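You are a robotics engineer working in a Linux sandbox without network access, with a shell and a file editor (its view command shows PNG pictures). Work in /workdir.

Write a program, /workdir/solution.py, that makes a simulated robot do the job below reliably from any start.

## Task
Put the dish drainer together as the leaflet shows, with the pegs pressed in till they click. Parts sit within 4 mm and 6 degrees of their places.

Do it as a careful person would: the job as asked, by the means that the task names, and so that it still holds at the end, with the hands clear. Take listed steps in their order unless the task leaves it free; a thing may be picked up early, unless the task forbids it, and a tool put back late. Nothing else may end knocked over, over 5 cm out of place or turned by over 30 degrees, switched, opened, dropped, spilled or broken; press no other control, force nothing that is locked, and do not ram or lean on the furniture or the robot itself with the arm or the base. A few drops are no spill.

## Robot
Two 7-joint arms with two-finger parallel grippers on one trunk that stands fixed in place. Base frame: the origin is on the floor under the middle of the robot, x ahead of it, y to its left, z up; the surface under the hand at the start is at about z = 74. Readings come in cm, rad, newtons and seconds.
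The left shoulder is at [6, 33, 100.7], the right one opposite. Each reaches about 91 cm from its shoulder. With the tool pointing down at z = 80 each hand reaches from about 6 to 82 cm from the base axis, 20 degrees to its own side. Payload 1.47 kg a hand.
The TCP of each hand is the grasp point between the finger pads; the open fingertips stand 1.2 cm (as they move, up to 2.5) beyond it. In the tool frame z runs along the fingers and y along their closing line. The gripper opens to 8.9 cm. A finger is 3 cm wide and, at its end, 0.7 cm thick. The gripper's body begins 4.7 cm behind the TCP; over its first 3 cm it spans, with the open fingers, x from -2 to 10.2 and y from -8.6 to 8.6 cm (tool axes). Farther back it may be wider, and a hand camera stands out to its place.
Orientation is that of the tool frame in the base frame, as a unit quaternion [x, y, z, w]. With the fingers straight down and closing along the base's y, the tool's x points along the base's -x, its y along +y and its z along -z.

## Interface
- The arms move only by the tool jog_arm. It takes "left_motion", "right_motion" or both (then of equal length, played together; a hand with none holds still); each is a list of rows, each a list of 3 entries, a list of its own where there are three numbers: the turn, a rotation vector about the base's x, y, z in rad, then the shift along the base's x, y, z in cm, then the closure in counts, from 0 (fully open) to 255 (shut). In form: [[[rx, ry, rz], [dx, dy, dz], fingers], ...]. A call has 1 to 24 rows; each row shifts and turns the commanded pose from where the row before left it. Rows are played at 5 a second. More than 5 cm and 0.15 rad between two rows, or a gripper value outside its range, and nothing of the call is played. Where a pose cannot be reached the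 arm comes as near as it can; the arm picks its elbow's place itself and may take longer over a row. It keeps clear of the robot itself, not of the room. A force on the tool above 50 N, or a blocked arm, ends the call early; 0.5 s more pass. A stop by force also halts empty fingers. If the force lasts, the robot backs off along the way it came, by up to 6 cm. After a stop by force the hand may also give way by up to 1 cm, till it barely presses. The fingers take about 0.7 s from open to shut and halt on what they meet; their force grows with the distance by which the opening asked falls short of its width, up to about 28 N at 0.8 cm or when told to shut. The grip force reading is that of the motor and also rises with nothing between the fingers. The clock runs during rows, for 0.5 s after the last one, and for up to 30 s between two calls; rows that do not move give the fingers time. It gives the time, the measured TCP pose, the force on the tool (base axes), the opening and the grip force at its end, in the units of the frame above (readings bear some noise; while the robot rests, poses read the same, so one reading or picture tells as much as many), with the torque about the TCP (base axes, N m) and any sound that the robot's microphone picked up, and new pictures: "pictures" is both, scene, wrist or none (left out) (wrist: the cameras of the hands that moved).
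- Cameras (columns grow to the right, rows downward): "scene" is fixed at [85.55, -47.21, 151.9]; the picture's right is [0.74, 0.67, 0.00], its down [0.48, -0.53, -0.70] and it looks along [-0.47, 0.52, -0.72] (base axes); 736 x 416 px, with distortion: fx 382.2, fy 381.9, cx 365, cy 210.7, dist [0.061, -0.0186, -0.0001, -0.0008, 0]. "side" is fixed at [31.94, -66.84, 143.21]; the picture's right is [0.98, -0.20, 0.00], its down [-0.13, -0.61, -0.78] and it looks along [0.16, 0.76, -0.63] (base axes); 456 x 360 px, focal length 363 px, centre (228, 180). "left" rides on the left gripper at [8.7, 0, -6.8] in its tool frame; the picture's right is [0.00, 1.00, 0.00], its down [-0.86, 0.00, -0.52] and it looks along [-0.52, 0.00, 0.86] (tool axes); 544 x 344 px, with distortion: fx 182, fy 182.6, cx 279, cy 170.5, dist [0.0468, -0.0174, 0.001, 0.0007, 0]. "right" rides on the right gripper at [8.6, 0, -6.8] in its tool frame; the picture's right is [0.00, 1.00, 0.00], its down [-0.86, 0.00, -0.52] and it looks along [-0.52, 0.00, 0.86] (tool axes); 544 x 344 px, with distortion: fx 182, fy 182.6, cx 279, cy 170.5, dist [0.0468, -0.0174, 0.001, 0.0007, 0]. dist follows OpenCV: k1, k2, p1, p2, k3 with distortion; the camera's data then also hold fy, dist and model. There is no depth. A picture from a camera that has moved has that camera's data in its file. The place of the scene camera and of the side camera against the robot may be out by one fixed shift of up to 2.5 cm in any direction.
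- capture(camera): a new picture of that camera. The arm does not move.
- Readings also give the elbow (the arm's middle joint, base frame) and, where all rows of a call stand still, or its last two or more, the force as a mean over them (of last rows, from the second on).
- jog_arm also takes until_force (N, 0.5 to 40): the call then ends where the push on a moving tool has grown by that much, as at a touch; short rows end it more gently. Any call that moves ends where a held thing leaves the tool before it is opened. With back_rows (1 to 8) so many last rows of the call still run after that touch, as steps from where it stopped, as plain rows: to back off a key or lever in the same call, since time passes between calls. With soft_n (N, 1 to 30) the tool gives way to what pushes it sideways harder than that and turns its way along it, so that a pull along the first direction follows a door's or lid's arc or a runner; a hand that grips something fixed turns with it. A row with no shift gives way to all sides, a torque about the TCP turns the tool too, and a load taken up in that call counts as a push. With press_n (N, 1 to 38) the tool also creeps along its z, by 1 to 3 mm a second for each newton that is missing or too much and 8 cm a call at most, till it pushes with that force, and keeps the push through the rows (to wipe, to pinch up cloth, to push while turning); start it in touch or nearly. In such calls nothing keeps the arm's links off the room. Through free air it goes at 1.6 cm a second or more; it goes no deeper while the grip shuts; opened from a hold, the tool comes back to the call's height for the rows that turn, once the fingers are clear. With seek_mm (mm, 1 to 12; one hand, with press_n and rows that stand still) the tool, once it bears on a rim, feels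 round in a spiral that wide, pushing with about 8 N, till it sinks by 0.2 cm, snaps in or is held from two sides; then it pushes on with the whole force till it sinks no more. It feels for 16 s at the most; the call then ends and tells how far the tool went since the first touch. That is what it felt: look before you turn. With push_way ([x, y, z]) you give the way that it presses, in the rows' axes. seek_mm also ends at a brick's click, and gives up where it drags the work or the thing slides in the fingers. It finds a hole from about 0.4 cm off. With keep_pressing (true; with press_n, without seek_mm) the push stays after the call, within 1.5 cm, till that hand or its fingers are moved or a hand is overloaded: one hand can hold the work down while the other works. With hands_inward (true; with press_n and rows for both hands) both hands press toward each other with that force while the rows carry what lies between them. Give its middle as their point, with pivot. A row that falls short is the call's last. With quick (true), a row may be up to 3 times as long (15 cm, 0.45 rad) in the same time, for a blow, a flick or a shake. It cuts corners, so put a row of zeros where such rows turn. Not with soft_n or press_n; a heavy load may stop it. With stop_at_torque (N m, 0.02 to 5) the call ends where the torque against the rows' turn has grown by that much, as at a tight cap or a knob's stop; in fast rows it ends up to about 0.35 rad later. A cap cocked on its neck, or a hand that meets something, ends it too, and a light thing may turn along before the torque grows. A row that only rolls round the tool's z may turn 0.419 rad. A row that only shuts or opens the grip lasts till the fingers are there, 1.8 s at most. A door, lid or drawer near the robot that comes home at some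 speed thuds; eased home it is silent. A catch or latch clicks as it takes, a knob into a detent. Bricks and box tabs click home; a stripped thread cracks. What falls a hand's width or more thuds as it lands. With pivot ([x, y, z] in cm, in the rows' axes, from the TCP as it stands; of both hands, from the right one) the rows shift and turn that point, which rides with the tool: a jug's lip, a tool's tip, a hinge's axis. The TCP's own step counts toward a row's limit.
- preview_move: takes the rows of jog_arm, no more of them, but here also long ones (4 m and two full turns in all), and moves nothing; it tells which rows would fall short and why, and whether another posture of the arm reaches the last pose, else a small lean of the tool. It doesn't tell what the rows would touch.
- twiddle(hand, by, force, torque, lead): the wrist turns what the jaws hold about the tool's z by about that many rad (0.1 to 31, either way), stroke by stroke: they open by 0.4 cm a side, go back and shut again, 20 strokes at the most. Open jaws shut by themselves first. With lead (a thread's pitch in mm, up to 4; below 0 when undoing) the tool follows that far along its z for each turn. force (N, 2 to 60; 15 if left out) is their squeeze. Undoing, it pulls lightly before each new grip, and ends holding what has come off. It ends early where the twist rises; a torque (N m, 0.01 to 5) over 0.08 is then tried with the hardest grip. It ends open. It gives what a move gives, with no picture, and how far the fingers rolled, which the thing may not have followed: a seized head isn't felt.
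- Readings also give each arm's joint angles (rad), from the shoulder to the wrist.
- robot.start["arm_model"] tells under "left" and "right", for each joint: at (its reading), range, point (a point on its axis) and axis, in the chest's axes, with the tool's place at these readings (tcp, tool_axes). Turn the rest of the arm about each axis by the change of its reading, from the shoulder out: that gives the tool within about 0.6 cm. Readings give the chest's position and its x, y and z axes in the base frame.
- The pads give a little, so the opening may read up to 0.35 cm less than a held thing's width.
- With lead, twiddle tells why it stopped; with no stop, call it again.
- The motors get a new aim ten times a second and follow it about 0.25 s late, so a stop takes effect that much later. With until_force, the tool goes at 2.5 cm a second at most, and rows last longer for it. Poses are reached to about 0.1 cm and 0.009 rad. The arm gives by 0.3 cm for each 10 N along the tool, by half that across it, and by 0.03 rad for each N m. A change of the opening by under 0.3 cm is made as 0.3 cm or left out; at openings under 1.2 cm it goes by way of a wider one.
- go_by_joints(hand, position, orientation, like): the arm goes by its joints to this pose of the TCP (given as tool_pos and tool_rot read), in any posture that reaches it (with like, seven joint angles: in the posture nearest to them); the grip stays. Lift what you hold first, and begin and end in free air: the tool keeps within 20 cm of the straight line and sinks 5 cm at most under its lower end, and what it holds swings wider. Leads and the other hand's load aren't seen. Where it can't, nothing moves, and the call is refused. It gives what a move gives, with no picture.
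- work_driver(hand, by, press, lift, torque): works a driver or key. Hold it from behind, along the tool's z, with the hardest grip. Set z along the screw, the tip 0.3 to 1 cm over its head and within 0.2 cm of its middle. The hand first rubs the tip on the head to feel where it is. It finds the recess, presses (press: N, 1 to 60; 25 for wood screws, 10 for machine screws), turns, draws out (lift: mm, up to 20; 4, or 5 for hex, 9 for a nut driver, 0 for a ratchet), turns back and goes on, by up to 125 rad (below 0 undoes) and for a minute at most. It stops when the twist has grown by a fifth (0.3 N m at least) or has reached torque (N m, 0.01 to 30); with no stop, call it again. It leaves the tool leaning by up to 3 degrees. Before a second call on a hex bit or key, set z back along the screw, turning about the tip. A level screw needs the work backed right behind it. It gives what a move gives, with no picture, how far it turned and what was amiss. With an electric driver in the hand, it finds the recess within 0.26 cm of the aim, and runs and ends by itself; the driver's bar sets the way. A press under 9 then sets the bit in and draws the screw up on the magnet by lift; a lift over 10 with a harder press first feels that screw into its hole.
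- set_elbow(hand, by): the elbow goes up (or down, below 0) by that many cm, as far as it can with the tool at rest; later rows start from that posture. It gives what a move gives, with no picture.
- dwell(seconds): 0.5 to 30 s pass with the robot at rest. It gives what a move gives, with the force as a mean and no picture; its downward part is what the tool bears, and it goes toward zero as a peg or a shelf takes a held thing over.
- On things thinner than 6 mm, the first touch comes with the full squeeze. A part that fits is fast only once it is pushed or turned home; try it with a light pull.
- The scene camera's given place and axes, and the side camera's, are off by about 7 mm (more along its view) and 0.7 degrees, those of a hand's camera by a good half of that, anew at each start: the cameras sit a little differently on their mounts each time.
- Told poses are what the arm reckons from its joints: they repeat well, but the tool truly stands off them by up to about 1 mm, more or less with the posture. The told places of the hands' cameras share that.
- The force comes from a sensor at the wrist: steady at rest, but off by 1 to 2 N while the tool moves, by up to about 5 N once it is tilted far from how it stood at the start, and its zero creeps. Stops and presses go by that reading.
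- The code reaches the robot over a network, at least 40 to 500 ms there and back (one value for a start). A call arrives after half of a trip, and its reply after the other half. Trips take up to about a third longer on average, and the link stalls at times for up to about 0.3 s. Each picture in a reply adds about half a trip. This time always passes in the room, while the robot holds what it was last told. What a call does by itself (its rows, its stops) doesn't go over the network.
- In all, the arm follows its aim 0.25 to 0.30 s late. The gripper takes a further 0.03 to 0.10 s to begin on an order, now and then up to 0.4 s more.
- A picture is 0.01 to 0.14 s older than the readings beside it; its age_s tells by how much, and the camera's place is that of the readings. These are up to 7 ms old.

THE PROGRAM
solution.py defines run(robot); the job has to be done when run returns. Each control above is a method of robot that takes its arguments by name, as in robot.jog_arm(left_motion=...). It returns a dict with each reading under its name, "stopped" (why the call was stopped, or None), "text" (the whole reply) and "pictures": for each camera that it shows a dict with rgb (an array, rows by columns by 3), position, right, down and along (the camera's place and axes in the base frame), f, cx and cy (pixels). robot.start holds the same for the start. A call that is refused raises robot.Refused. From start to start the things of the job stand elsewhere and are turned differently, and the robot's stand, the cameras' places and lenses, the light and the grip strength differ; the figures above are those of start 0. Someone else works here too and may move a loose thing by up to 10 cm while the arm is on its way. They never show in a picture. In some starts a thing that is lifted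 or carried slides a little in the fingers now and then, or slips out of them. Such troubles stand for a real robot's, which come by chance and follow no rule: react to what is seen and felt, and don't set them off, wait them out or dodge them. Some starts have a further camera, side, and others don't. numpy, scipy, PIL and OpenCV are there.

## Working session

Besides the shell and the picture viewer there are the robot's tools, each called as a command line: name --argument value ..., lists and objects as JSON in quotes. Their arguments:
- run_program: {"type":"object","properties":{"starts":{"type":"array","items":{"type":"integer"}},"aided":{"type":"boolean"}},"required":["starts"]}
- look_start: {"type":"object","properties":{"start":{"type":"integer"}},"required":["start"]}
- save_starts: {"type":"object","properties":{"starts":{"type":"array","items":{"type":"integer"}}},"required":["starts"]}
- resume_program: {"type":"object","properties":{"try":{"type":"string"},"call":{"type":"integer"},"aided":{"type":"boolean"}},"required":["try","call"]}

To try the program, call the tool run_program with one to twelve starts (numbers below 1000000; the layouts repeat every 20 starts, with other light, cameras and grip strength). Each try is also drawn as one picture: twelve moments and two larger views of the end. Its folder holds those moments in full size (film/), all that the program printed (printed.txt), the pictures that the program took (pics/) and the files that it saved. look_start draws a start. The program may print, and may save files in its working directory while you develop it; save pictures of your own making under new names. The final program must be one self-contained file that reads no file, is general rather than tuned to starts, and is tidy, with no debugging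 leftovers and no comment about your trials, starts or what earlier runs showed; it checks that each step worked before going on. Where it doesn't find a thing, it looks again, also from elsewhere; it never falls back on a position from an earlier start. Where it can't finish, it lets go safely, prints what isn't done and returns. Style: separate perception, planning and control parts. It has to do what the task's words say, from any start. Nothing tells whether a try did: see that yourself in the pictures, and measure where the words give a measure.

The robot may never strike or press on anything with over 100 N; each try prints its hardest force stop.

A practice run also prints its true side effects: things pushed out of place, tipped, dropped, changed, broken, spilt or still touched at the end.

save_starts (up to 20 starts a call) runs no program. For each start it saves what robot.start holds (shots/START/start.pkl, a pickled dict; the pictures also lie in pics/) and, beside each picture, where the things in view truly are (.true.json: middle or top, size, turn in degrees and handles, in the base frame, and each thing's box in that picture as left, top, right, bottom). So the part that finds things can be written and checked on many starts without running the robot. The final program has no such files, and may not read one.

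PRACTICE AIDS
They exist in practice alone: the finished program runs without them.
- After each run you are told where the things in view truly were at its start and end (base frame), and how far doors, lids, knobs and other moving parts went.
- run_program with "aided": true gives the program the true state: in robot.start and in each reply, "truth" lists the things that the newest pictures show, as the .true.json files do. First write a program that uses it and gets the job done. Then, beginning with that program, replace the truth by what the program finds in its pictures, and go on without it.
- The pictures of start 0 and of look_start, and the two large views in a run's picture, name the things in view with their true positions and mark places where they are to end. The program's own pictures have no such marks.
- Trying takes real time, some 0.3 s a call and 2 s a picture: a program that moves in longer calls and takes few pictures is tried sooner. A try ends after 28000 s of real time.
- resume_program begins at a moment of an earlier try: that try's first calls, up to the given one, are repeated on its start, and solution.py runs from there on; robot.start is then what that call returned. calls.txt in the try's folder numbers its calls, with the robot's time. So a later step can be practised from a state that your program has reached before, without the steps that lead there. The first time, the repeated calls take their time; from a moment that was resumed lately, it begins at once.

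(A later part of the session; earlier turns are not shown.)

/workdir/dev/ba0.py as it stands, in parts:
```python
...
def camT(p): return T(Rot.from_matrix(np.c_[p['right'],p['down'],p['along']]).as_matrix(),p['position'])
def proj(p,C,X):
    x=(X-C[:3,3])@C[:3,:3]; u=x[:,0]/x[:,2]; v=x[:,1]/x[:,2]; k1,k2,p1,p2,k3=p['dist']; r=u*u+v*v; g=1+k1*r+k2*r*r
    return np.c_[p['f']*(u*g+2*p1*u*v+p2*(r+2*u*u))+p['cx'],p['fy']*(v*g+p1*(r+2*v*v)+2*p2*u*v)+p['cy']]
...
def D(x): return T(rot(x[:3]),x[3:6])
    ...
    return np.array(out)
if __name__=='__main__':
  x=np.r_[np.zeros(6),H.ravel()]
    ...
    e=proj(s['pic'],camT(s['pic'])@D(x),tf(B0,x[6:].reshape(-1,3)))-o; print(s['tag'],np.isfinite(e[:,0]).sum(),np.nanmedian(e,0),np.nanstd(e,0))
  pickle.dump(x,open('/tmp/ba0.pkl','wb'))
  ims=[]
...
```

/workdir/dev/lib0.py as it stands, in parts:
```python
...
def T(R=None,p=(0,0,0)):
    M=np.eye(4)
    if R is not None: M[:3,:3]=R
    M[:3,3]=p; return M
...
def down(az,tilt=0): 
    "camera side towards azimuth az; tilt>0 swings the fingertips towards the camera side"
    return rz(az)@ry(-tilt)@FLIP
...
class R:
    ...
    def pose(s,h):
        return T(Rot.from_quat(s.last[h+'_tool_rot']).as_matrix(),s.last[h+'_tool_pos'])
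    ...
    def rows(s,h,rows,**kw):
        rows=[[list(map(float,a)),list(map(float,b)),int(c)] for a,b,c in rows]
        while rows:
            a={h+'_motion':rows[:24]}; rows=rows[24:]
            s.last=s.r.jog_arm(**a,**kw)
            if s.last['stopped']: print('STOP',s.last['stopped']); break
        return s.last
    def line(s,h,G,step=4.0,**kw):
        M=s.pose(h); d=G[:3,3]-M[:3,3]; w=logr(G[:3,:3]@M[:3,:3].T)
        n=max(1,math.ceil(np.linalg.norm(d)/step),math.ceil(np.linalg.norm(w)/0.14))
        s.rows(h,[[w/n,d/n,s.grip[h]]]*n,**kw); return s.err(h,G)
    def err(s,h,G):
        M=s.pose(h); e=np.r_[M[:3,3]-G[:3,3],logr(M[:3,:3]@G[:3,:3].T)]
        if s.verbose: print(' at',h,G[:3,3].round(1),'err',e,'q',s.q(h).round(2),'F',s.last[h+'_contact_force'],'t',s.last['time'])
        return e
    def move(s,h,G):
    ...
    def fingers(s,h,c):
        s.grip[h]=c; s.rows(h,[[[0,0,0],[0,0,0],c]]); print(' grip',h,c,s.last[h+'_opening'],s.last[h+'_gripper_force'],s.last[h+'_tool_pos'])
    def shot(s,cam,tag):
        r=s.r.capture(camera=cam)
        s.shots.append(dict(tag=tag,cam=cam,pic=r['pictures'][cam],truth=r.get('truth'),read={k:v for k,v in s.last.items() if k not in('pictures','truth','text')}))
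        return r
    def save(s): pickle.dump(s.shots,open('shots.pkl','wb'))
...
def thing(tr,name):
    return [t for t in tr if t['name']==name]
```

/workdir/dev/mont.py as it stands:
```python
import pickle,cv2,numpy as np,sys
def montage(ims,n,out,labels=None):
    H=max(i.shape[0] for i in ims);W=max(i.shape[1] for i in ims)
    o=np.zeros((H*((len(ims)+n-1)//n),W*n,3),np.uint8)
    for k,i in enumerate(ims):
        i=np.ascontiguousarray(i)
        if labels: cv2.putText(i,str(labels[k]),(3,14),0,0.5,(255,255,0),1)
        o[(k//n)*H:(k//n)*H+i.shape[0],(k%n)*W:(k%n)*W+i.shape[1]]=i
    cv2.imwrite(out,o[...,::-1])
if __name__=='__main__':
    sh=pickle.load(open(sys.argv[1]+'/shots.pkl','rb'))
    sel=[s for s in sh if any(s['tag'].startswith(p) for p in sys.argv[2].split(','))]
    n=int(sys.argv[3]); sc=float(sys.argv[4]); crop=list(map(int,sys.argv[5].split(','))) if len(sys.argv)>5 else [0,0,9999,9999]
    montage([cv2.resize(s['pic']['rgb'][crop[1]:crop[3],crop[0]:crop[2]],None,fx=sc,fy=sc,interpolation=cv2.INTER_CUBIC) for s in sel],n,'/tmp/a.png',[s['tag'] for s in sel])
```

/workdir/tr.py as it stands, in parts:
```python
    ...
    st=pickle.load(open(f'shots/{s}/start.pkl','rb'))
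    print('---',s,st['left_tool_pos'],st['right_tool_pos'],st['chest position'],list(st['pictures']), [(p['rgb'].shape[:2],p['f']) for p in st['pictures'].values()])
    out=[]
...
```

View /tmp/b.png

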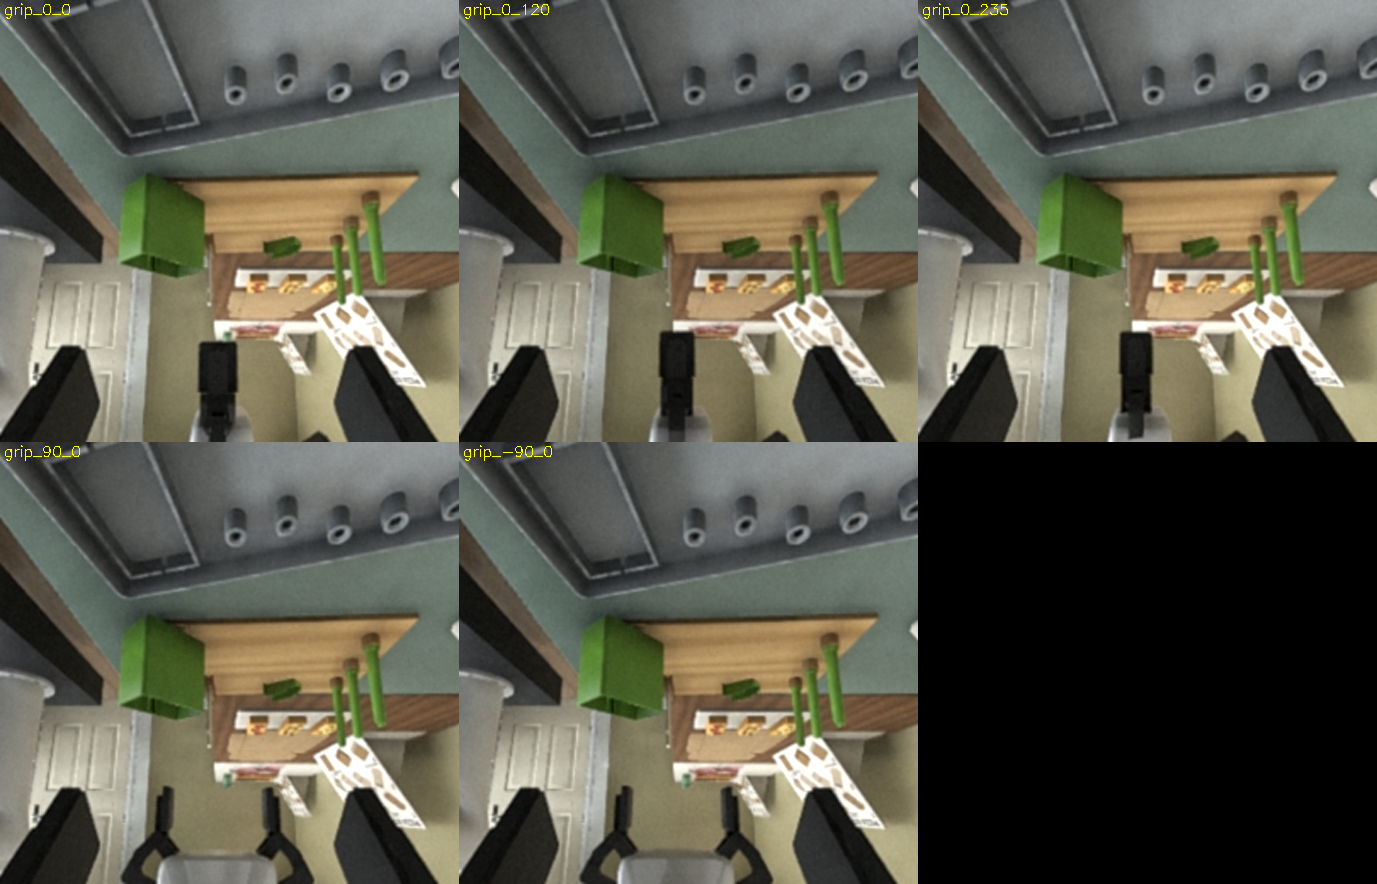

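```bash
cd /workdir; cat dev/lib0.py > solution.py; cat >> solution.py <<'E'
def cnt(w): return int(round(np.clip((8.9-w)/8.9*255,0,255)))
def run(robot):
    b=R(robot); tr=robot.start['truth']; h='right'
    b.move('left',T(down(90),[42,28,104]))
    b.move('left',T(down(90,-70),[42,9,106]))
    print(b.r.capture(camera='left')['pictures']['left']['position'])
    for az in (0,90):
        b.move(h,T(down(az),[42,-12,110]))
        for g in (0,120,235):
            b.fingers(h,g); b.shot('left',f'grip_{az}_{g}')
    def show(name,p,az,w,azs,dz):
        p=np.array(p,float)
        b.fingers(h,cnt(w))
        b.move(h,T(down(az),[p[0],p[1],100])); b.line(h,T(down(az),p+[0,0,3]));b.line(h,T(down(az),p+[0,0,3])); b.line(h,T(down(az),p),until_force=8)
        b.fingers(h,255); G=b.pose(h); r=b.shot(h,name+'_held0'); print(thing(r['truth'],name))
        for i in range(3): b.rows(h,[[[0,0,0],[0,0,0.5],255]]*2); b.err(h,G)
        b.line(h,T(down(az),[p[0],p[1],108])); r=b.shot(h,name+'_held'); print(thing(r['truth'],name))
        for a in azs:
            b.move(h,T(down(a),[42,-3,114+dz])); r=b.shot('left',f'show_{name}_{a}'); print(thing(r['truth'],name))
        b.move(h,T(down(az),[p[0],p[1],108])); b.line(h,T(G[:3,:3],G[:3,3]+[0,0,4]));b.line(h,T(G[:3,:3],G[:3,3]+[0,0,4])); b.line(h,G,until_force=8)
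        b.fingers(h,cnt(w)); b.line(h,T(down(az),[p[0],p[1],100]))
    show('glass peg',[60.8,-16.2,86.2],3,4,(0,90),4)
    show('cup divider',[40.5,-30.7,86.3],-87,3,(0,),4)
    show('drain spout',[53.3,-31.4,77.7],124+90-360,6,(-90,0,90),-1)
    show('cutlery cup',[35.3,-16.4,83.5],-46,8.9,(0,90),2)
    b.save()
E
```

```text
(no output)
```

run_program --starts '[0]' --aided true

```text
start 0: the program ran to its end; ended at 159 s after 107 calls; force stops 0; side effects: none; picture: runs/005_start0/film.png
truly, at the start (base frame, cm): drainer base middle [45.8, 7.8, 75.6], turned -165.0 degrees; tall hoop middle [57.4, 53.1, 79.8], turned -96.0 degrees; tall hoop middle [55.9, 38.2, 79.8], turned -96.0 degrees; tall hoop middle [41.6, 47.2, 79.8], turned -96.0 degrees; tall hoop middle [40.8, 39.7, 79.8], turned -96.0 degrees; low hoop middle [56.7, 45.6, 78.1], turned -96.0 degrees; low hoop middle [42.3, 54.7, 78.1], turned -96.0 degrees; cutlery cup middle [35.3, -16.4, 79.6], turned 44.0 degrees; cup divider middle [40.5, -30.7, 80.5], turned -87.0 degrees; drain spout middle [53.1, -31.5, 76.0], turned 34.0 degrees; glass peg middle [60.8, -16.2, 80.8], turned 93.0 degrees; glass peg middle [61.1, -22.7, 80.8], turned 93.0 degrees; glass peg middle [61.5, -29.2, 80.8], turned 93.0 degrees; cutlery cup board middle [50.2, -24.7, 75.7], turned -87.0 degrees; leaflet middle [78.6, 6.0, 87.3], turned -87.0 degrees; hoop board middle [49.1, 46.4, 75.6], turned -96.0 degrees
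truly, at the end (base frame, cm): drainer base middle [45.8, 7.8, 75.6], turned -165.0 degrees; tall hoop middle [57.4, 53.1, 79.8], turned -96.0 degrees; tall hoop middle [55.9, 38.2, 79.8], turned -96.0 degrees; tall hoop middle [41.6, 47.2, 79.8], turned -96.0 degrees; tall hoop middle [40.8, 39.7, 79.8], turned -96.0 degrees; low hoop middle [56.7, 45.6, 78.1], turned -96.0 degrees; low hoop middle [42.3, 54.7, 78.1], turned -96.0 degrees; cutlery cup middle [35.3, -16.5, 79.6], turned 44.0 degrees; cup divider middle [40.6, -30.7, 80.5], turned -87.0 degrees; drain spout middle [53.1, -31.5, 76.0], turned 34.0 degrees; glass peg middle [60.8, -16.2, 80.8], turned 93.0 degrees; glass peg middle [61.1, -22.7, 80.8], turned 93.0 degrees; glass peg middle [61.5, -29.2, 80.8], turned 93.0 degrees; cutlery cup board middle [50.2, -24.7, 75.7], turned -87.0 degrees; leaflet middle [78.6, 6.0, 87.3], turned -87.0 degrees
0.4  -0.29  0.11  2.66  0.05  0.78  1.28] F [-0.2, 0.0, 0.3] t 132.8
 at right [ 35.3 -16.4  83.5] err [-0.05   0.04  -0.01   0.001 -0.007  0.006] q [ 0.4  -0.22  0.13  2.7   0.04  0.65  1.28] F [-0.1, 0.2, 0.5] t 134.6
 grip right 255 5.64 28.1 [35.25, -16.37, 83.48]
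[{'name': 'cutlery cup', 'centre': [35.3, -16.5, 79.6], 'size': [5.6, 9.0, 9.5], 'yaw': 44.0, 'tilt': 0, 'foot_top_z': [74.9, 84.4]}]
 at right [ 35.2 -16.4  83.5] err [0. 0. 1. 0. 0. 0.] q [ 0.4  -0.25  0.13  2.69  0.04  0.69  1.28] F [-0.5, 0.0, -0.7] t 137.6
 at right [ 35.2 -16.4  83.5] err [ 0.     0.03   2.     0.002 -0.001 -0.001] q [ 0.4  -0.27  0.12  2.68  0.05  0.73  1.28] F [-0.3, 0.1, -0.8] t 138.6
 at right [ 35.2 -16.4  83.5] err [-0.04  -0.01   2.95   0.    -0.    -0.001] q [ 0.4  -0.3   0.12  2.67  0.05  0.76  1.28] F [-0.6, 0.2, -1.0] t 139.7
 at right [ 35.3 -16.4 108. ] err [-0.02   0.    -0.05   0.003  0.001 -0.003] q [ 0.41 -0.48  0.08  2.17  0.04  1.45  1.28] F [-0.3, -0.2, -0.6] t 141.5
[{'name': 'cutlery cup', 'centre': [35.4, -16.5, 104.2], 'size': [5.6, 9.0, 9.5], 'yaw': 43.0, 'tilt': 0, 'foot_top_z': [99.4, 108.9]}]
 at right [ 42.  -3. 116.] err [ 0.08   0.06   0.03  -0.002  0.004  0.002] q [ 0.55  0.03  0.15  1.45 -0.    1.67  0.7 ] F [-0.2, 0.3, -0.7] t 143.7
[{'name': 'cutlery cup', 'centre': [42.2, -3.0, 112.2], 'size': [5.6, 9.0, 9.5], 'yaw': 89.0, 'tilt': 1, 'foot_top_z': [107.4, 117.0]}]
 at right [ 42.  -3. 116.] err [-0.09  -0.13   0.06   0.001 -0.001 -0.003] q [ 0.52  0.01  0.18  1.47 -0.    1.66 -0.87] F [-0.2, 0.0, -0.5] t 146.9
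[{'name': 'cutlery cup', 'centre': [42.0, -3.0, 112.3], 'size': [5.6, 9.0, 9.5], 'yaw': 179.0, 'tilt': 0, 'foot_top_z': [107.5, 117.1]}]
 at right [ 35.3 -16.4 108. ] err [-0.05  -0.09  -0.07  -0.003 -0.001  0.008] q [ 0.26 -0.49  0.2   2.17  0.09  1.45  1.22] F [-0.5, 0.1, -1.0] t 151.3
 at right [ 35.2 -16.4  87.5] err [ 0.06   0.07   0.1    0.001  0.002 -0.003] q [ 0.25 -0.33  0.27  2.65  0.12  0.81  1.23] F [-0.2, 0.1, -0.7] t 153.2
 at right [ 35.2 -16.4  87.5] err [-0.08  -0.05  -0.12   0.006 -0.002 -0.003] q [ 0.25 -0.34  0.27  2.66  0.12  0.8   1.22] F [-0.3, 0.3, -0.7] t 154.0
 at right [ 35.2 -16.4  83.5] err [ 0.01   0.     0.05  -0.006 -0.004 -0.003] q [ 0.24 -0.23  0.29  2.7   0.09  0.66  1.25] F [-0.2, -0.1, -0.7] t 156.4
 grip right 0 8.87 0.0 [35.3, -16.3, 83.49]
 at right [ 35.3 -16.4 100. ] err [-0.02  -0.06  -0.01   0.004 -0.006  0.004] q [ 0.27 -0.5   0.21  2.4   0.1   1.22  1.22] F [-0.3, 0.4, -0.1] t 159.3
```

```bash
cd /workdir; grep -E "grip|name|STOP" runs/005_start0/printed.txt | sed "s/'size.*\], 'yaw/yaw/" | cut -c1-150; python3 dev/mont.py runs/005_start0 grip 3 2 165,20,395,290; cp /tmp/a.png /tmp/b.png;python3 dev/mont.py runs/005_start0 show 4 2.6 212,10,347,230
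```

```text
 grip right 0 8.87 0.0 [41.9, -11.93, 110.1]
 grip right 120 4.62 0.2 [41.9, -11.93, 110.1]
 grip right 235 0.71 0.1 [41.9, -11.93, 110.1]
 grip right 0 8.87 0.0 [42.02, -12.04, 110.0]
 grip right 120 4.62 0.1 [42.02, -12.04, 110.0]
 grip right 235 0.71 0.1 [42.02, -12.04, 110.0]
 grip right 140 4.01 0.0 [42.02, -12.04, 110.0]
 grip right 255 1.22 28.0 [60.74, -16.26, 86.17]
[{'name': 'glass peg', 'centre': [60.8, -16.2, 80.8], yaw': 93.0, 'tilt': 0, 'foot_top_z': [75.1, 86.4]}]
[{'name': 'glass peg', 'centre': [60.9, -16.3, 102.7], yaw': 93.0, 'tilt': 0, 'foot_top_z': [75.1, 86.4]}]
[{'name': 'glass peg', 'centre': [42.2, -2.9, 112.6], yaw': 93.0, 'tilt': 0, 'foot_top_z': [75.1, 86.4]}]
[{'name': 'glass peg', 'centre': [42.0, -2.9, 112.7], yaw': 93.0, 'tilt': 0, 'foot_top_z': [75.1, 86.4]}]
 grip right 140 4.01 0.0 [60.76, -16.23, 86.19]
 grip right 169 2.99 0.1 [60.79, -16.18, 100.03]
 grip right 255 0.31 25.0 [40.5, -30.72, 86.25]
[{'name': 'cup divider', 'centre': [40.5, -30.7, 80.5], yaw': -87.0, 'tilt': 0, 'foot_top_z': [74.9, 86.1]}]
[{'name': 'cup divider', 'centre': [40.5, -30.7, 102.3], yaw': -87.0, 'tilt': 0, 'foot_top_z': [96.7, 107.9]}]
[{'name': 'cup divider', 'centre': [42.1, -3.0, 112.2], yaw': 0.0, 'tilt': 0, 'foot_top_z': [106.6, 117.8]}]
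STOP stopped in row 1 (right hand): the force on the tool changed by as much as was asked; the commanded pose now lies on the row's line, as far along
 grip right 169 2.99 0.1 [40.55, -30.72, 88.72]
 grip right 83 5.98 0.1 [40.48, -30.68, 100.02]
 grip right 255 3.4 28.3 [53.28, -31.43, 77.66]
[{'name': 'drain spout', 'centre': [53.1, -31.5, 76.0], yaw': 34.0, 'tilt': 0, 'foot_top_z': [74.9, 77.1]}]
[{'name': 'drain spout', 'centre': [53.1, -31.5, 106.4], yaw': 34.0, 'tilt': 0, 'foot_top_z': [105.3, 107.6]}]
[{'name': 'drain spout', 'centre': [42.0, -3.1, 111.3], yaw': 90.0, 'tilt': 0, 'foot_top_z': [110.2, 112.4]}]
[{'name': 'drain spout', 'centre': [42.3, -2.9, 111.3], yaw': 179.0, 'tilt': 0, 'foot_top_z': [110.2, 112.4]}]
[{'name': 'drain spout', 'centre': [42.0, -2.9, 111.3], yaw': -90.0, 'tilt': 0, 'foot_top_z': [110.2, 112.5]}]
 grip right 83 5.98 0.1 [53.29, -31.39, 77.72]
 grip right 0 8.87 0.0 [53.26, -31.36, 99.99]
 grip right 255 5.64 28.1 [35.25, -16.37, 83.48]
[{'name': 'cutlery cup', 'centre': [35.3, -16.5, 79.6], yaw': 44.0, 'tilt': 0, 'foot_top_z': [74.9, 84.4]}]
[{'name': 'cutlery cup', 'centre': [35.4, -16.5, 104.2], yaw': 43.0, 'tilt': 0, 'foot_top_z': [99.4, 108.9]}]
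[{'name': 'cutlery cup', 'centre': [42.2, -3.0, 112.2], yaw': 89.0, 'tilt': 1, 'foot_top_z': [107.4, 117.0]}]
[{'name': 'cutlery cup', 'centre': [42.0, -3.0, 112.3], yaw': 179.0, 'tilt': 0, 'foot_top_z': [107.5, 117.1]}]
 grip right 0 8.87 0.0 [35.3, -16.3, 83.49]
```

View /tmp/b.png

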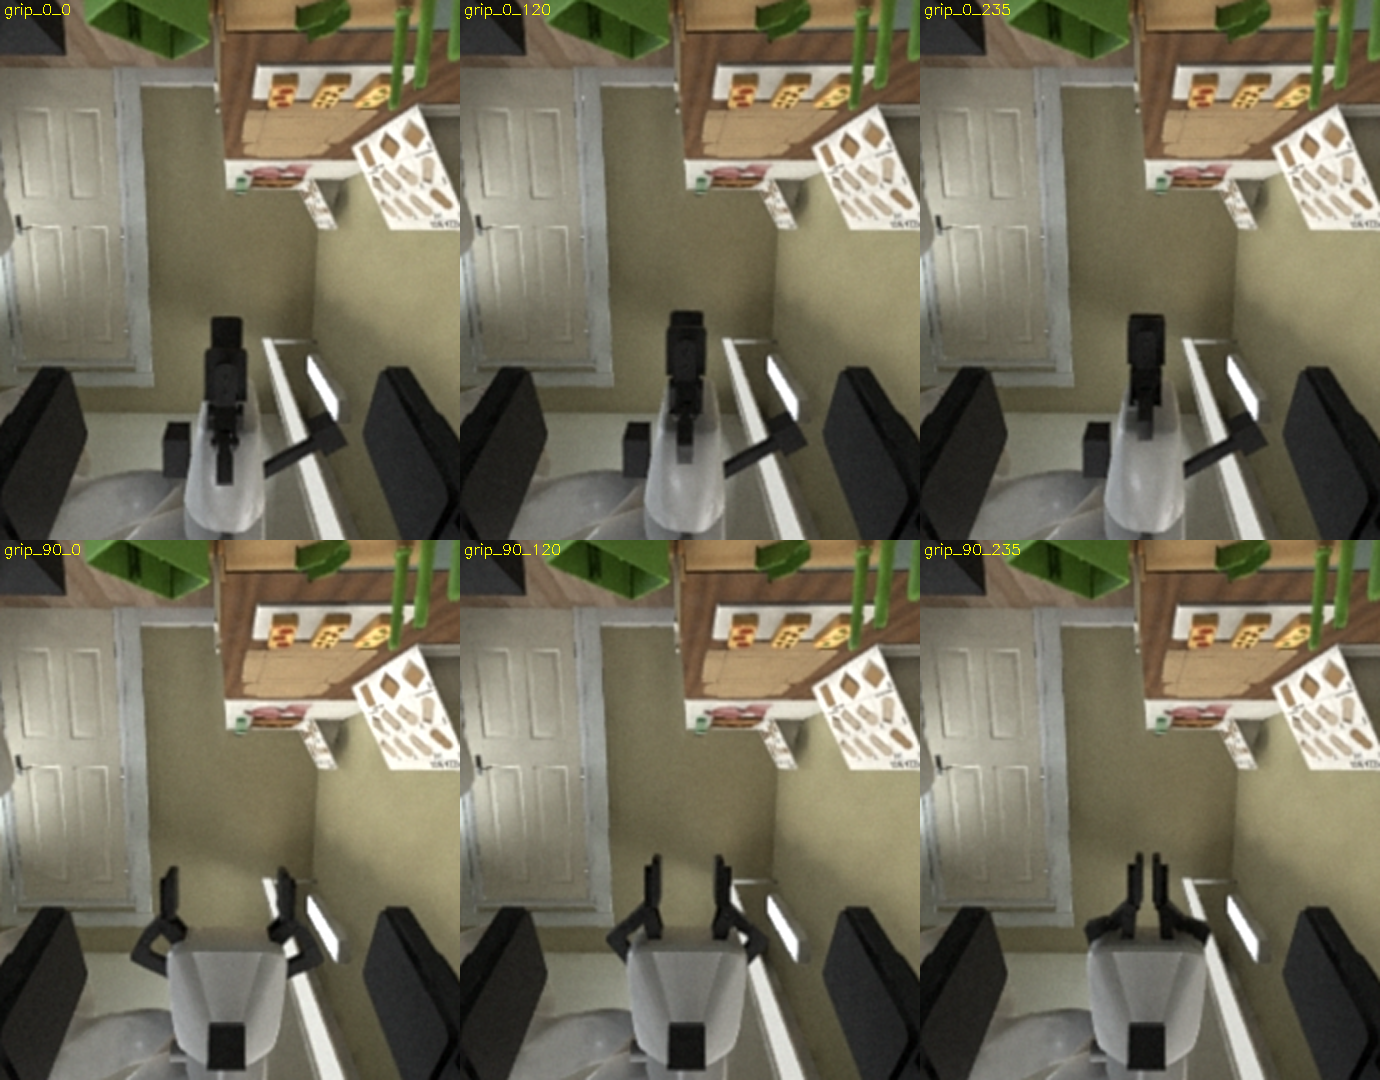

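View /tmp/a.png

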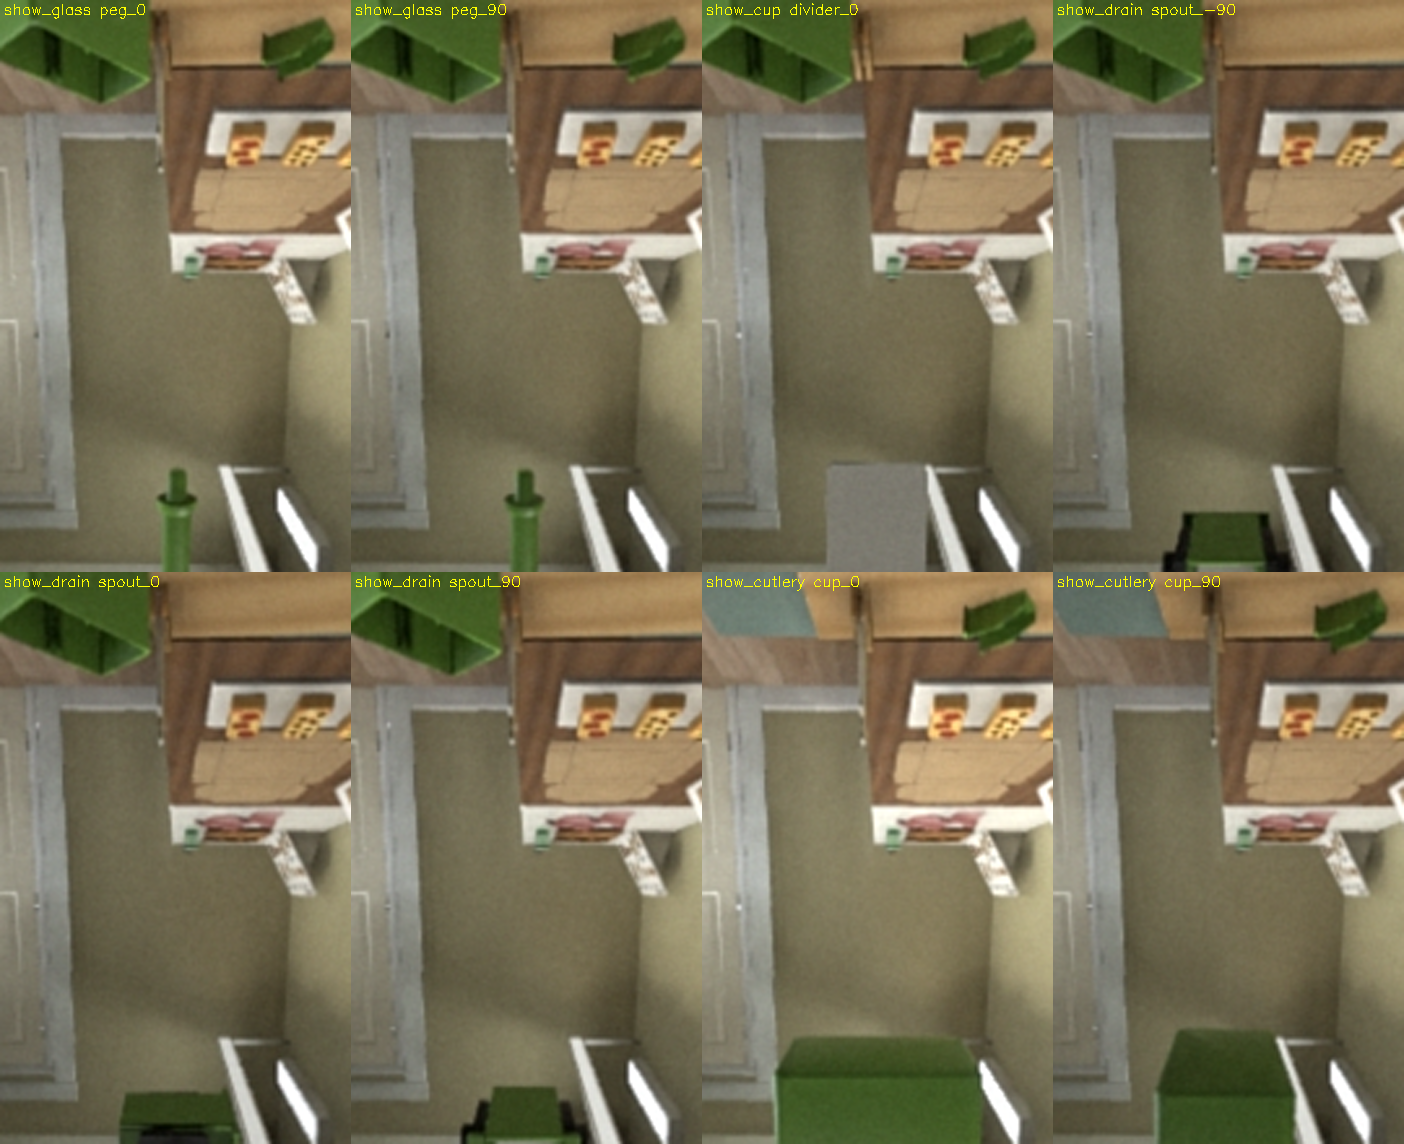

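```bash
cd /workdir; cat > dev/rect.py <<'E'
import sys; sys.path.insert(0,'dev')
from ba0 import *
def rectify(p,C,o,a,b,ra,rb,sc,grid=1,lab=2):
    "image with a to the right, b up"
    us=np.arange(ra[0],ra[1],1/sc); vs=np.arange(rb[1],rb[0],-1/sc); U,V=np.meshgrid(us,vs)
    X=np.array(o)+U.reshape(-1,1)*np.array(a)+V.reshape(-1,1)*np.array(b); uv=proj(p,C,X).reshape(*U.shape,2).astype(np.float32)
    im=cv2.remap(p['rgb'],uv[...,0],uv[...,1],cv2.INTER_CUBIC); im=(255*(im/255.)**0.7).astype(np.uint8)
    for u in np.arange(np.ceil(ra[0]),ra[1],grid):
        for v in np.arange(np.ceil(rb[0]),rb[1],grid):
            cv2.circle(im,(int(round((u-ra[0])*sc)),int(round((rb[1]-v)*sc))),1,(255,0,0) if u==0 or v==0 else (255,255,0),-1)
    for u in np.arange(np.ceil(ra[0]),ra[1]):
        if u%lab==0: cv2.putText(im,f'{u:.0f}',(int((u-ra[0])*sc)-4,im.shape[0]-4),0,0.4,(0,255,255),1)
    for v in np.arange(np.ceil(rb[0]),rb[1]):
        if v%lab==0: cv2.putText(im,f'{v:.0f}',(1,int((rb[1]-v)*sc)+4),0,0.4,(0,255,255),1)
    return im
DL=D(pickle.load(open('/tmp/ba0.pkl','rb')))
if __name__=='__main__':
    S={s['tag']:s for s in pickle.load(open('runs/005_start0/shots.pkl','rb'))}
    ims=[]
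    for t in ('grip_0_0','grip_90_0','grip_90_120','grip_90_235'):
        s=S[t]; ims.append(rectify(s['pic'],camT(s['pic'])@DL,s['read']['right_tool_pos'],[1,0,0],[0,0,1],(-10,12),(-4,20),24))
    montage(ims,2,'/tmp/b.png')
    ims=[]
    for t,oy in (('show_glass peg_0',0),('show_cup divider_0',0),('show_cutlery cup_0',2.8),('show_drain spout_0',1.7)):
        s=S[t]; ims.append(rectify(s['pic'],camT(s['pic'])@DL,np.array(s['read']['right_tool_pos'])+[0,oy,0],[1,0,0],[0,0,1],(-4.9,4.9),(-12.5,1.5),36))
    montage(ims,4,'/tmp/a.png')
E
python3 dev/rect.py
```

```text
(no output)
```

View /tmp/b.png

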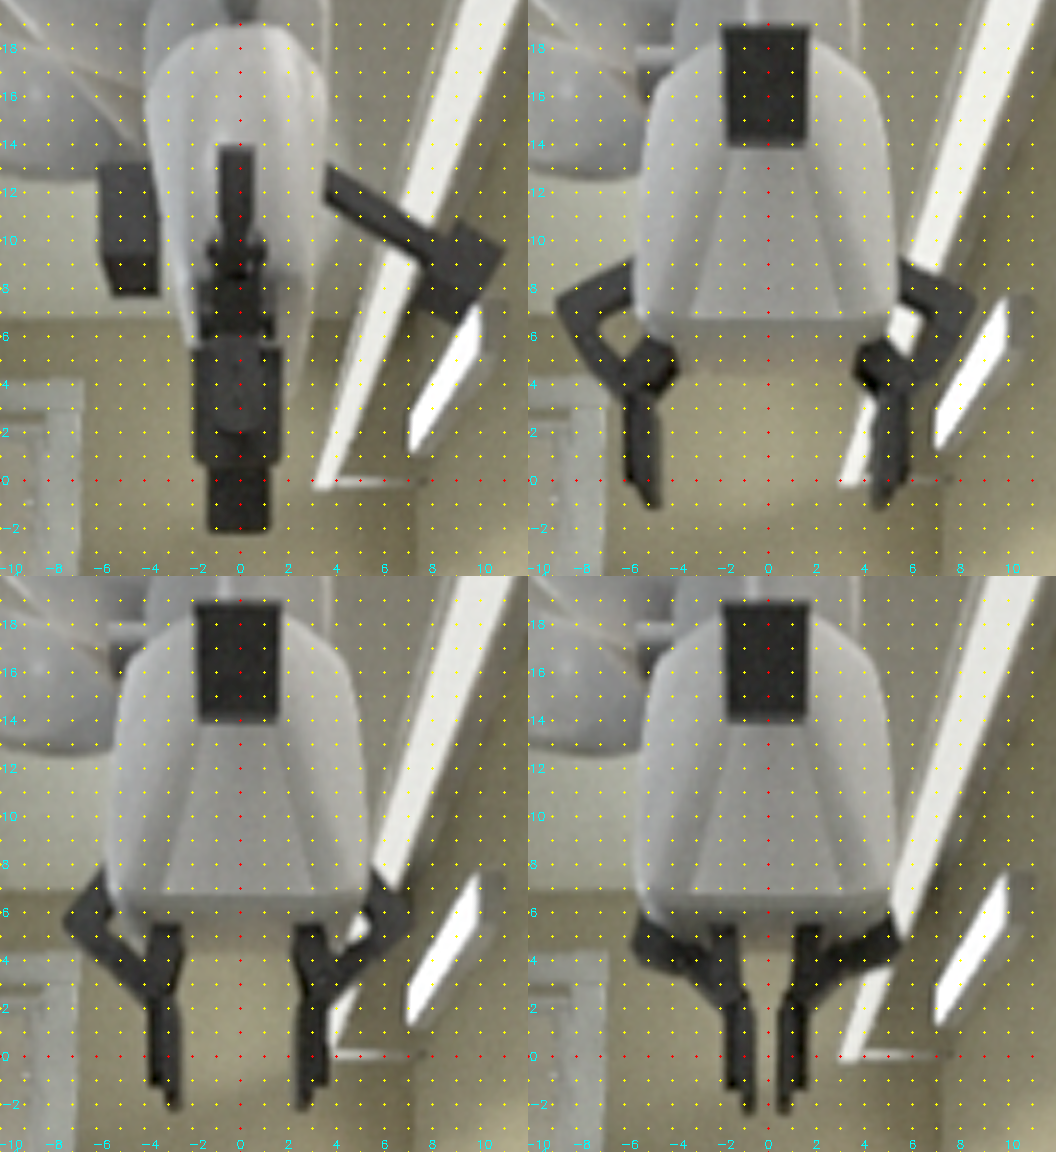

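View /tmp/a.png

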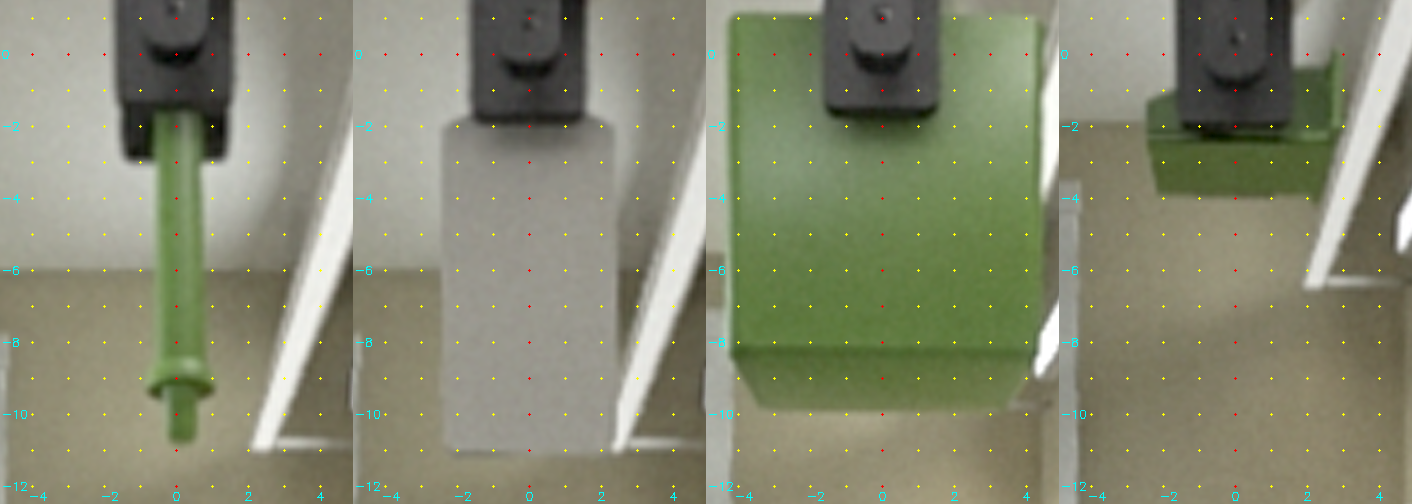

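```bash
cd /workdir; cat > dev/t1.py <<'E'
import sys; sys.path.insert(0,'dev')
from rect import *
S={s['tag']:s for s in sh}
ims=[]
Z=B0[:3,:3]
for t,z in (('notch_105_0',3.2),('notch_105_0',2.6),('notch_-75_30',3.2),('notch_-75_30',2.6)):
    s=S[t]; ims.append(rectify(s['pic'],camT(s['pic'])@DL,B0[:3,3]+[0,0,z],Z[:,0],Z[:,1],(13,17.5),(-11,-1),75,0.5,1))
montage(ims,4,'/tmp/a.png')
ims=[]
for t,z in (('basec_-90_8',2.2),('basec_90_8',2.2),('notch_-75_30',2.2)):
    s=S[t]; ims.append(rectify(s['pic'],camT(s['pic'])@DL,B0[:3,3]+[0,0,z],Z[:,0],Z[:,1],(6,17),(-3,11.5),42,1,1))
montage(ims,3,'/tmp/b.png')
E
python3 dev/t1.py
```

```text
(no output)
```

View /tmp/a.png

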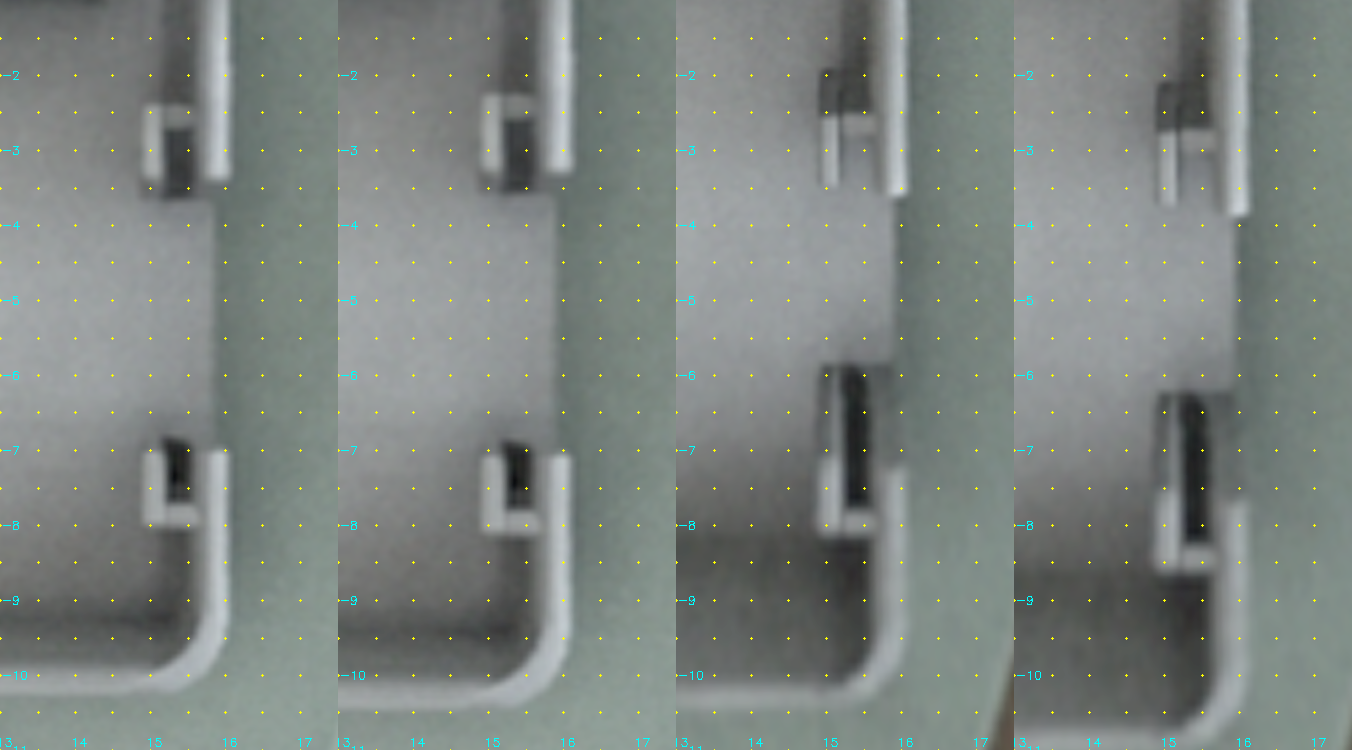

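View /tmp/b.png

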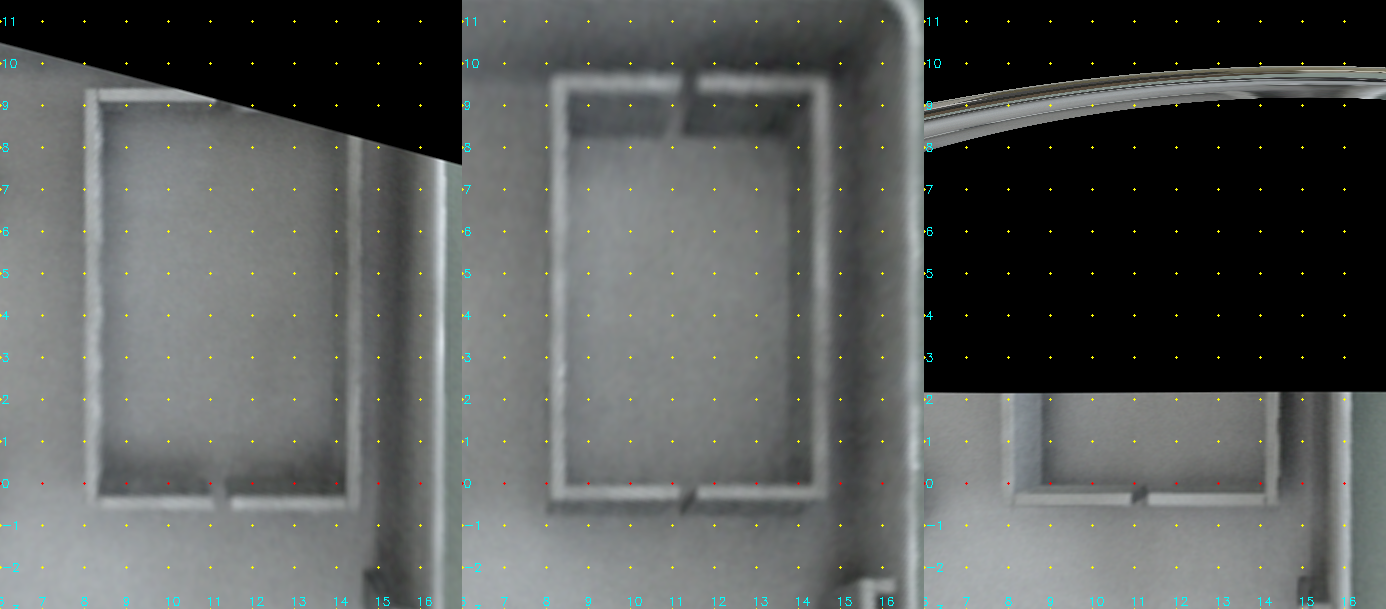

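```bash
cd /workdir; cat > dev/t1.py <<'E'
import sys; sys.path.insert(0,'dev')
from rect import *
Z=B0[:3,:3]
def stack(z,ra,rb,sc,tags=('base','notch')):
    us=np.arange(ra[0],ra[1],1/sc); vs=np.arange(rb[1],rb[0],-1/sc); U,V=np.meshgrid(us,vs)
    X=tf(B0,np.c_[U.ravel(),V.ravel(),np.full(U.size,z)]); L=[]
    for s in sh:
        if not s['tag'].startswith(tags): continue
        C=camT(s['pic'])@DL; x=(X-C[:3,3])@C[:3,:3]; ok=(x[:,2]>1)&(np.hypot(x[:,0],x[:,1])<1.5*x[:,2])
        uv=proj(s['pic'],C,X); ok&=(uv[:,0]>0)&(uv[:,0]<543)&(uv[:,1]>0)&((uv[:,1]<195)|((uv[:,1]<300)&(abs(uv[:,0]-277)<65)))
        uv=uv.reshape(*U.shape,2).astype(np.float32)
        im=cv2.remap(s['pic']['rgb'],uv[...,0],uv[...,1],cv2.INTER_CUBIC).astype(np.float32); im[~ok.reshape(U.shape)]=np.nan; L.append(im)
    return np.nan_to_num(np.nanmedian(L,0)),us,vs
if __name__=='__main__':
  for z in (3.2,3.4,3.6):
    im,us,vs=stack(z,(-8,8),(-12,12),20); g=im.mean((1,2)); d=np.gradient(g)
    print(z,'Y edges',[(round(vs[i],2),round(d[i],1)) for i in range(1,len(d)-1) if abs(d[i])>3 and abs(d[i])>=max(abs(d[i-1]),abs(d[i+1]))])
    im,us,vs=stack(z,(-18,18),(0,8),20); g=im.mean((0,2)); d=np.gradient(g)
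    print(z,'X edges',[(round(us[i],2),round(d[i],1)) for i in range(1,len(d)-1) if abs(d[i])>2.5 and abs(d[i])>=max(abs(d[i-1]),abs(d[i+1]))])
  for z in (2.2,2.4,2.6):
    im,us,vs=stack(z,(9,10.8),(-2,10),20); g=im.mean((1,2)); d=np.gradient(g)
    print(z,'cY edges',[(round(vs[i],2),round(d[i],1)) for i in range(1,len(d)-1) if abs(d[i])>3 and abs(d[i])>=max(abs(d[i-1]),abs(d[i+1]))])
    im,us,vs=stack(z,(7,15.2),(1,8),20); g=im.mean((0,2)); d=np.gradient(g)
    print(z,'cX edges',[(round(us[i],2),round(d[i],1)) for i in range(1,len(d)-1) if abs(d[i])>2.5 and abs(d[i])>=max(abs(d[i-1]),abs(d[i+1]))])
  im,us,vs=stack(3.3,(-18,18),(-12,12),30); cv2.imwrite('/tmp/a.png',im[...,::-1]*1.4)
E
python3 dev/t1.py 2>/dev/null | sed 's/np.float..//g'
```

```text
3.2 Y edges [((10.9), (5.1)), ((10.8), (5.1)), ((10.55), (-9.4)), ((-10.05), (8.7)), ((-10.3), (-5.9))]
3.2 X edges [((-16.1), (8.0)), ((-15.8), (-3.9)), ((7.85), (6.1)), ((7.95), (9.6)), ((8.2), (-8.0)), ((13.75), (6.6)), ((14.25), (-6.6)), ((14.5), (-2.8)), ((15.7), (4.0)), ((15.95), (13.0)), ((16.25), (-9.8))]
3.4 Y edges [((10.75), (7.3)), ((10.45), (-9.8)), ((-9.95), (9.1)), ((-10.2), (-8.1))]
3.4 X edges [((-15.95), (8.8)), ((-15.6), (-4.1)), ((7.8), (4.7)), ((7.95), (6.8)), ((8.1), (-5.1)), ((13.5), (4.1)), ((13.65), (5.4)), ((14.1), (-5.1)), ((15.85), (14.8)), ((16.1), (-11.3))]
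3.6 Y edges [((10.65), (8.4)), ((10.35), (-9.0)), ((-9.85), (8.9)), ((-10.15), (-7.7))]
3.6 X edges [((-15.8), (8.4)), ((-15.5), (-4.1)), ((7.7), (3.8)), ((7.9), (6.0)), ((8.05), (-3.4)), ((8.25), (-2.6)), ((13.4), (3.7)), ((13.55), (3.8)), ((14.0), (-5.2)), ((15.7), (12.0)), ((16.0), (-11.4))]
2.2 cY edges [((9.55), (10.5)), ((9.2), (-13.4)), ((8.55), (4.3)), ((-0.05), (7.0)), ((-0.2), (9.1)), ((-0.4), (-10.5)), ((-0.7), (3.6))]
2.2 cX edges [((7.85), (-3.7)), ((8.05), (12.5)), ((8.25), (10.7)), ((8.4), (-6.8)), ((13.65), (-4.0)), ((14.35), (9.6)), ((14.6), (-4.8)), ((14.8), (-6.0))]
2.4 cY edges [((9.5), (13.0)), ((9.15), (-14.5)), ((8.45), (4.2)), ((-0.15), (11.9)), ((-0.45), (-13.4)), ((-0.8), (3.4))]
2.4 cX edges [((7.85), (-3.4)), ((8.1), (14.4)), ((8.4), (-9.9)), ((13.5), (-3.7)), ((14.25), (10.0)), ((14.5), (-7.9)), ((14.75), (-5.2))]
2.6 cY edges [((9.35), (16.3)), ((9.05), (-16.0)), ((8.35), (4.1)), ((-0.2), (16.2)), ((-0.45), (-13.1)), ((-0.85), (3.1))]
2.6 cX edges [((7.65), (-2.5)), ((7.85), (-2.7)), ((8.05), (16.3)), ((8.35), (-10.3)), ((13.4), (-3.6)), ((14.15), (11.5)), ((14.45), (-10.7))]
```

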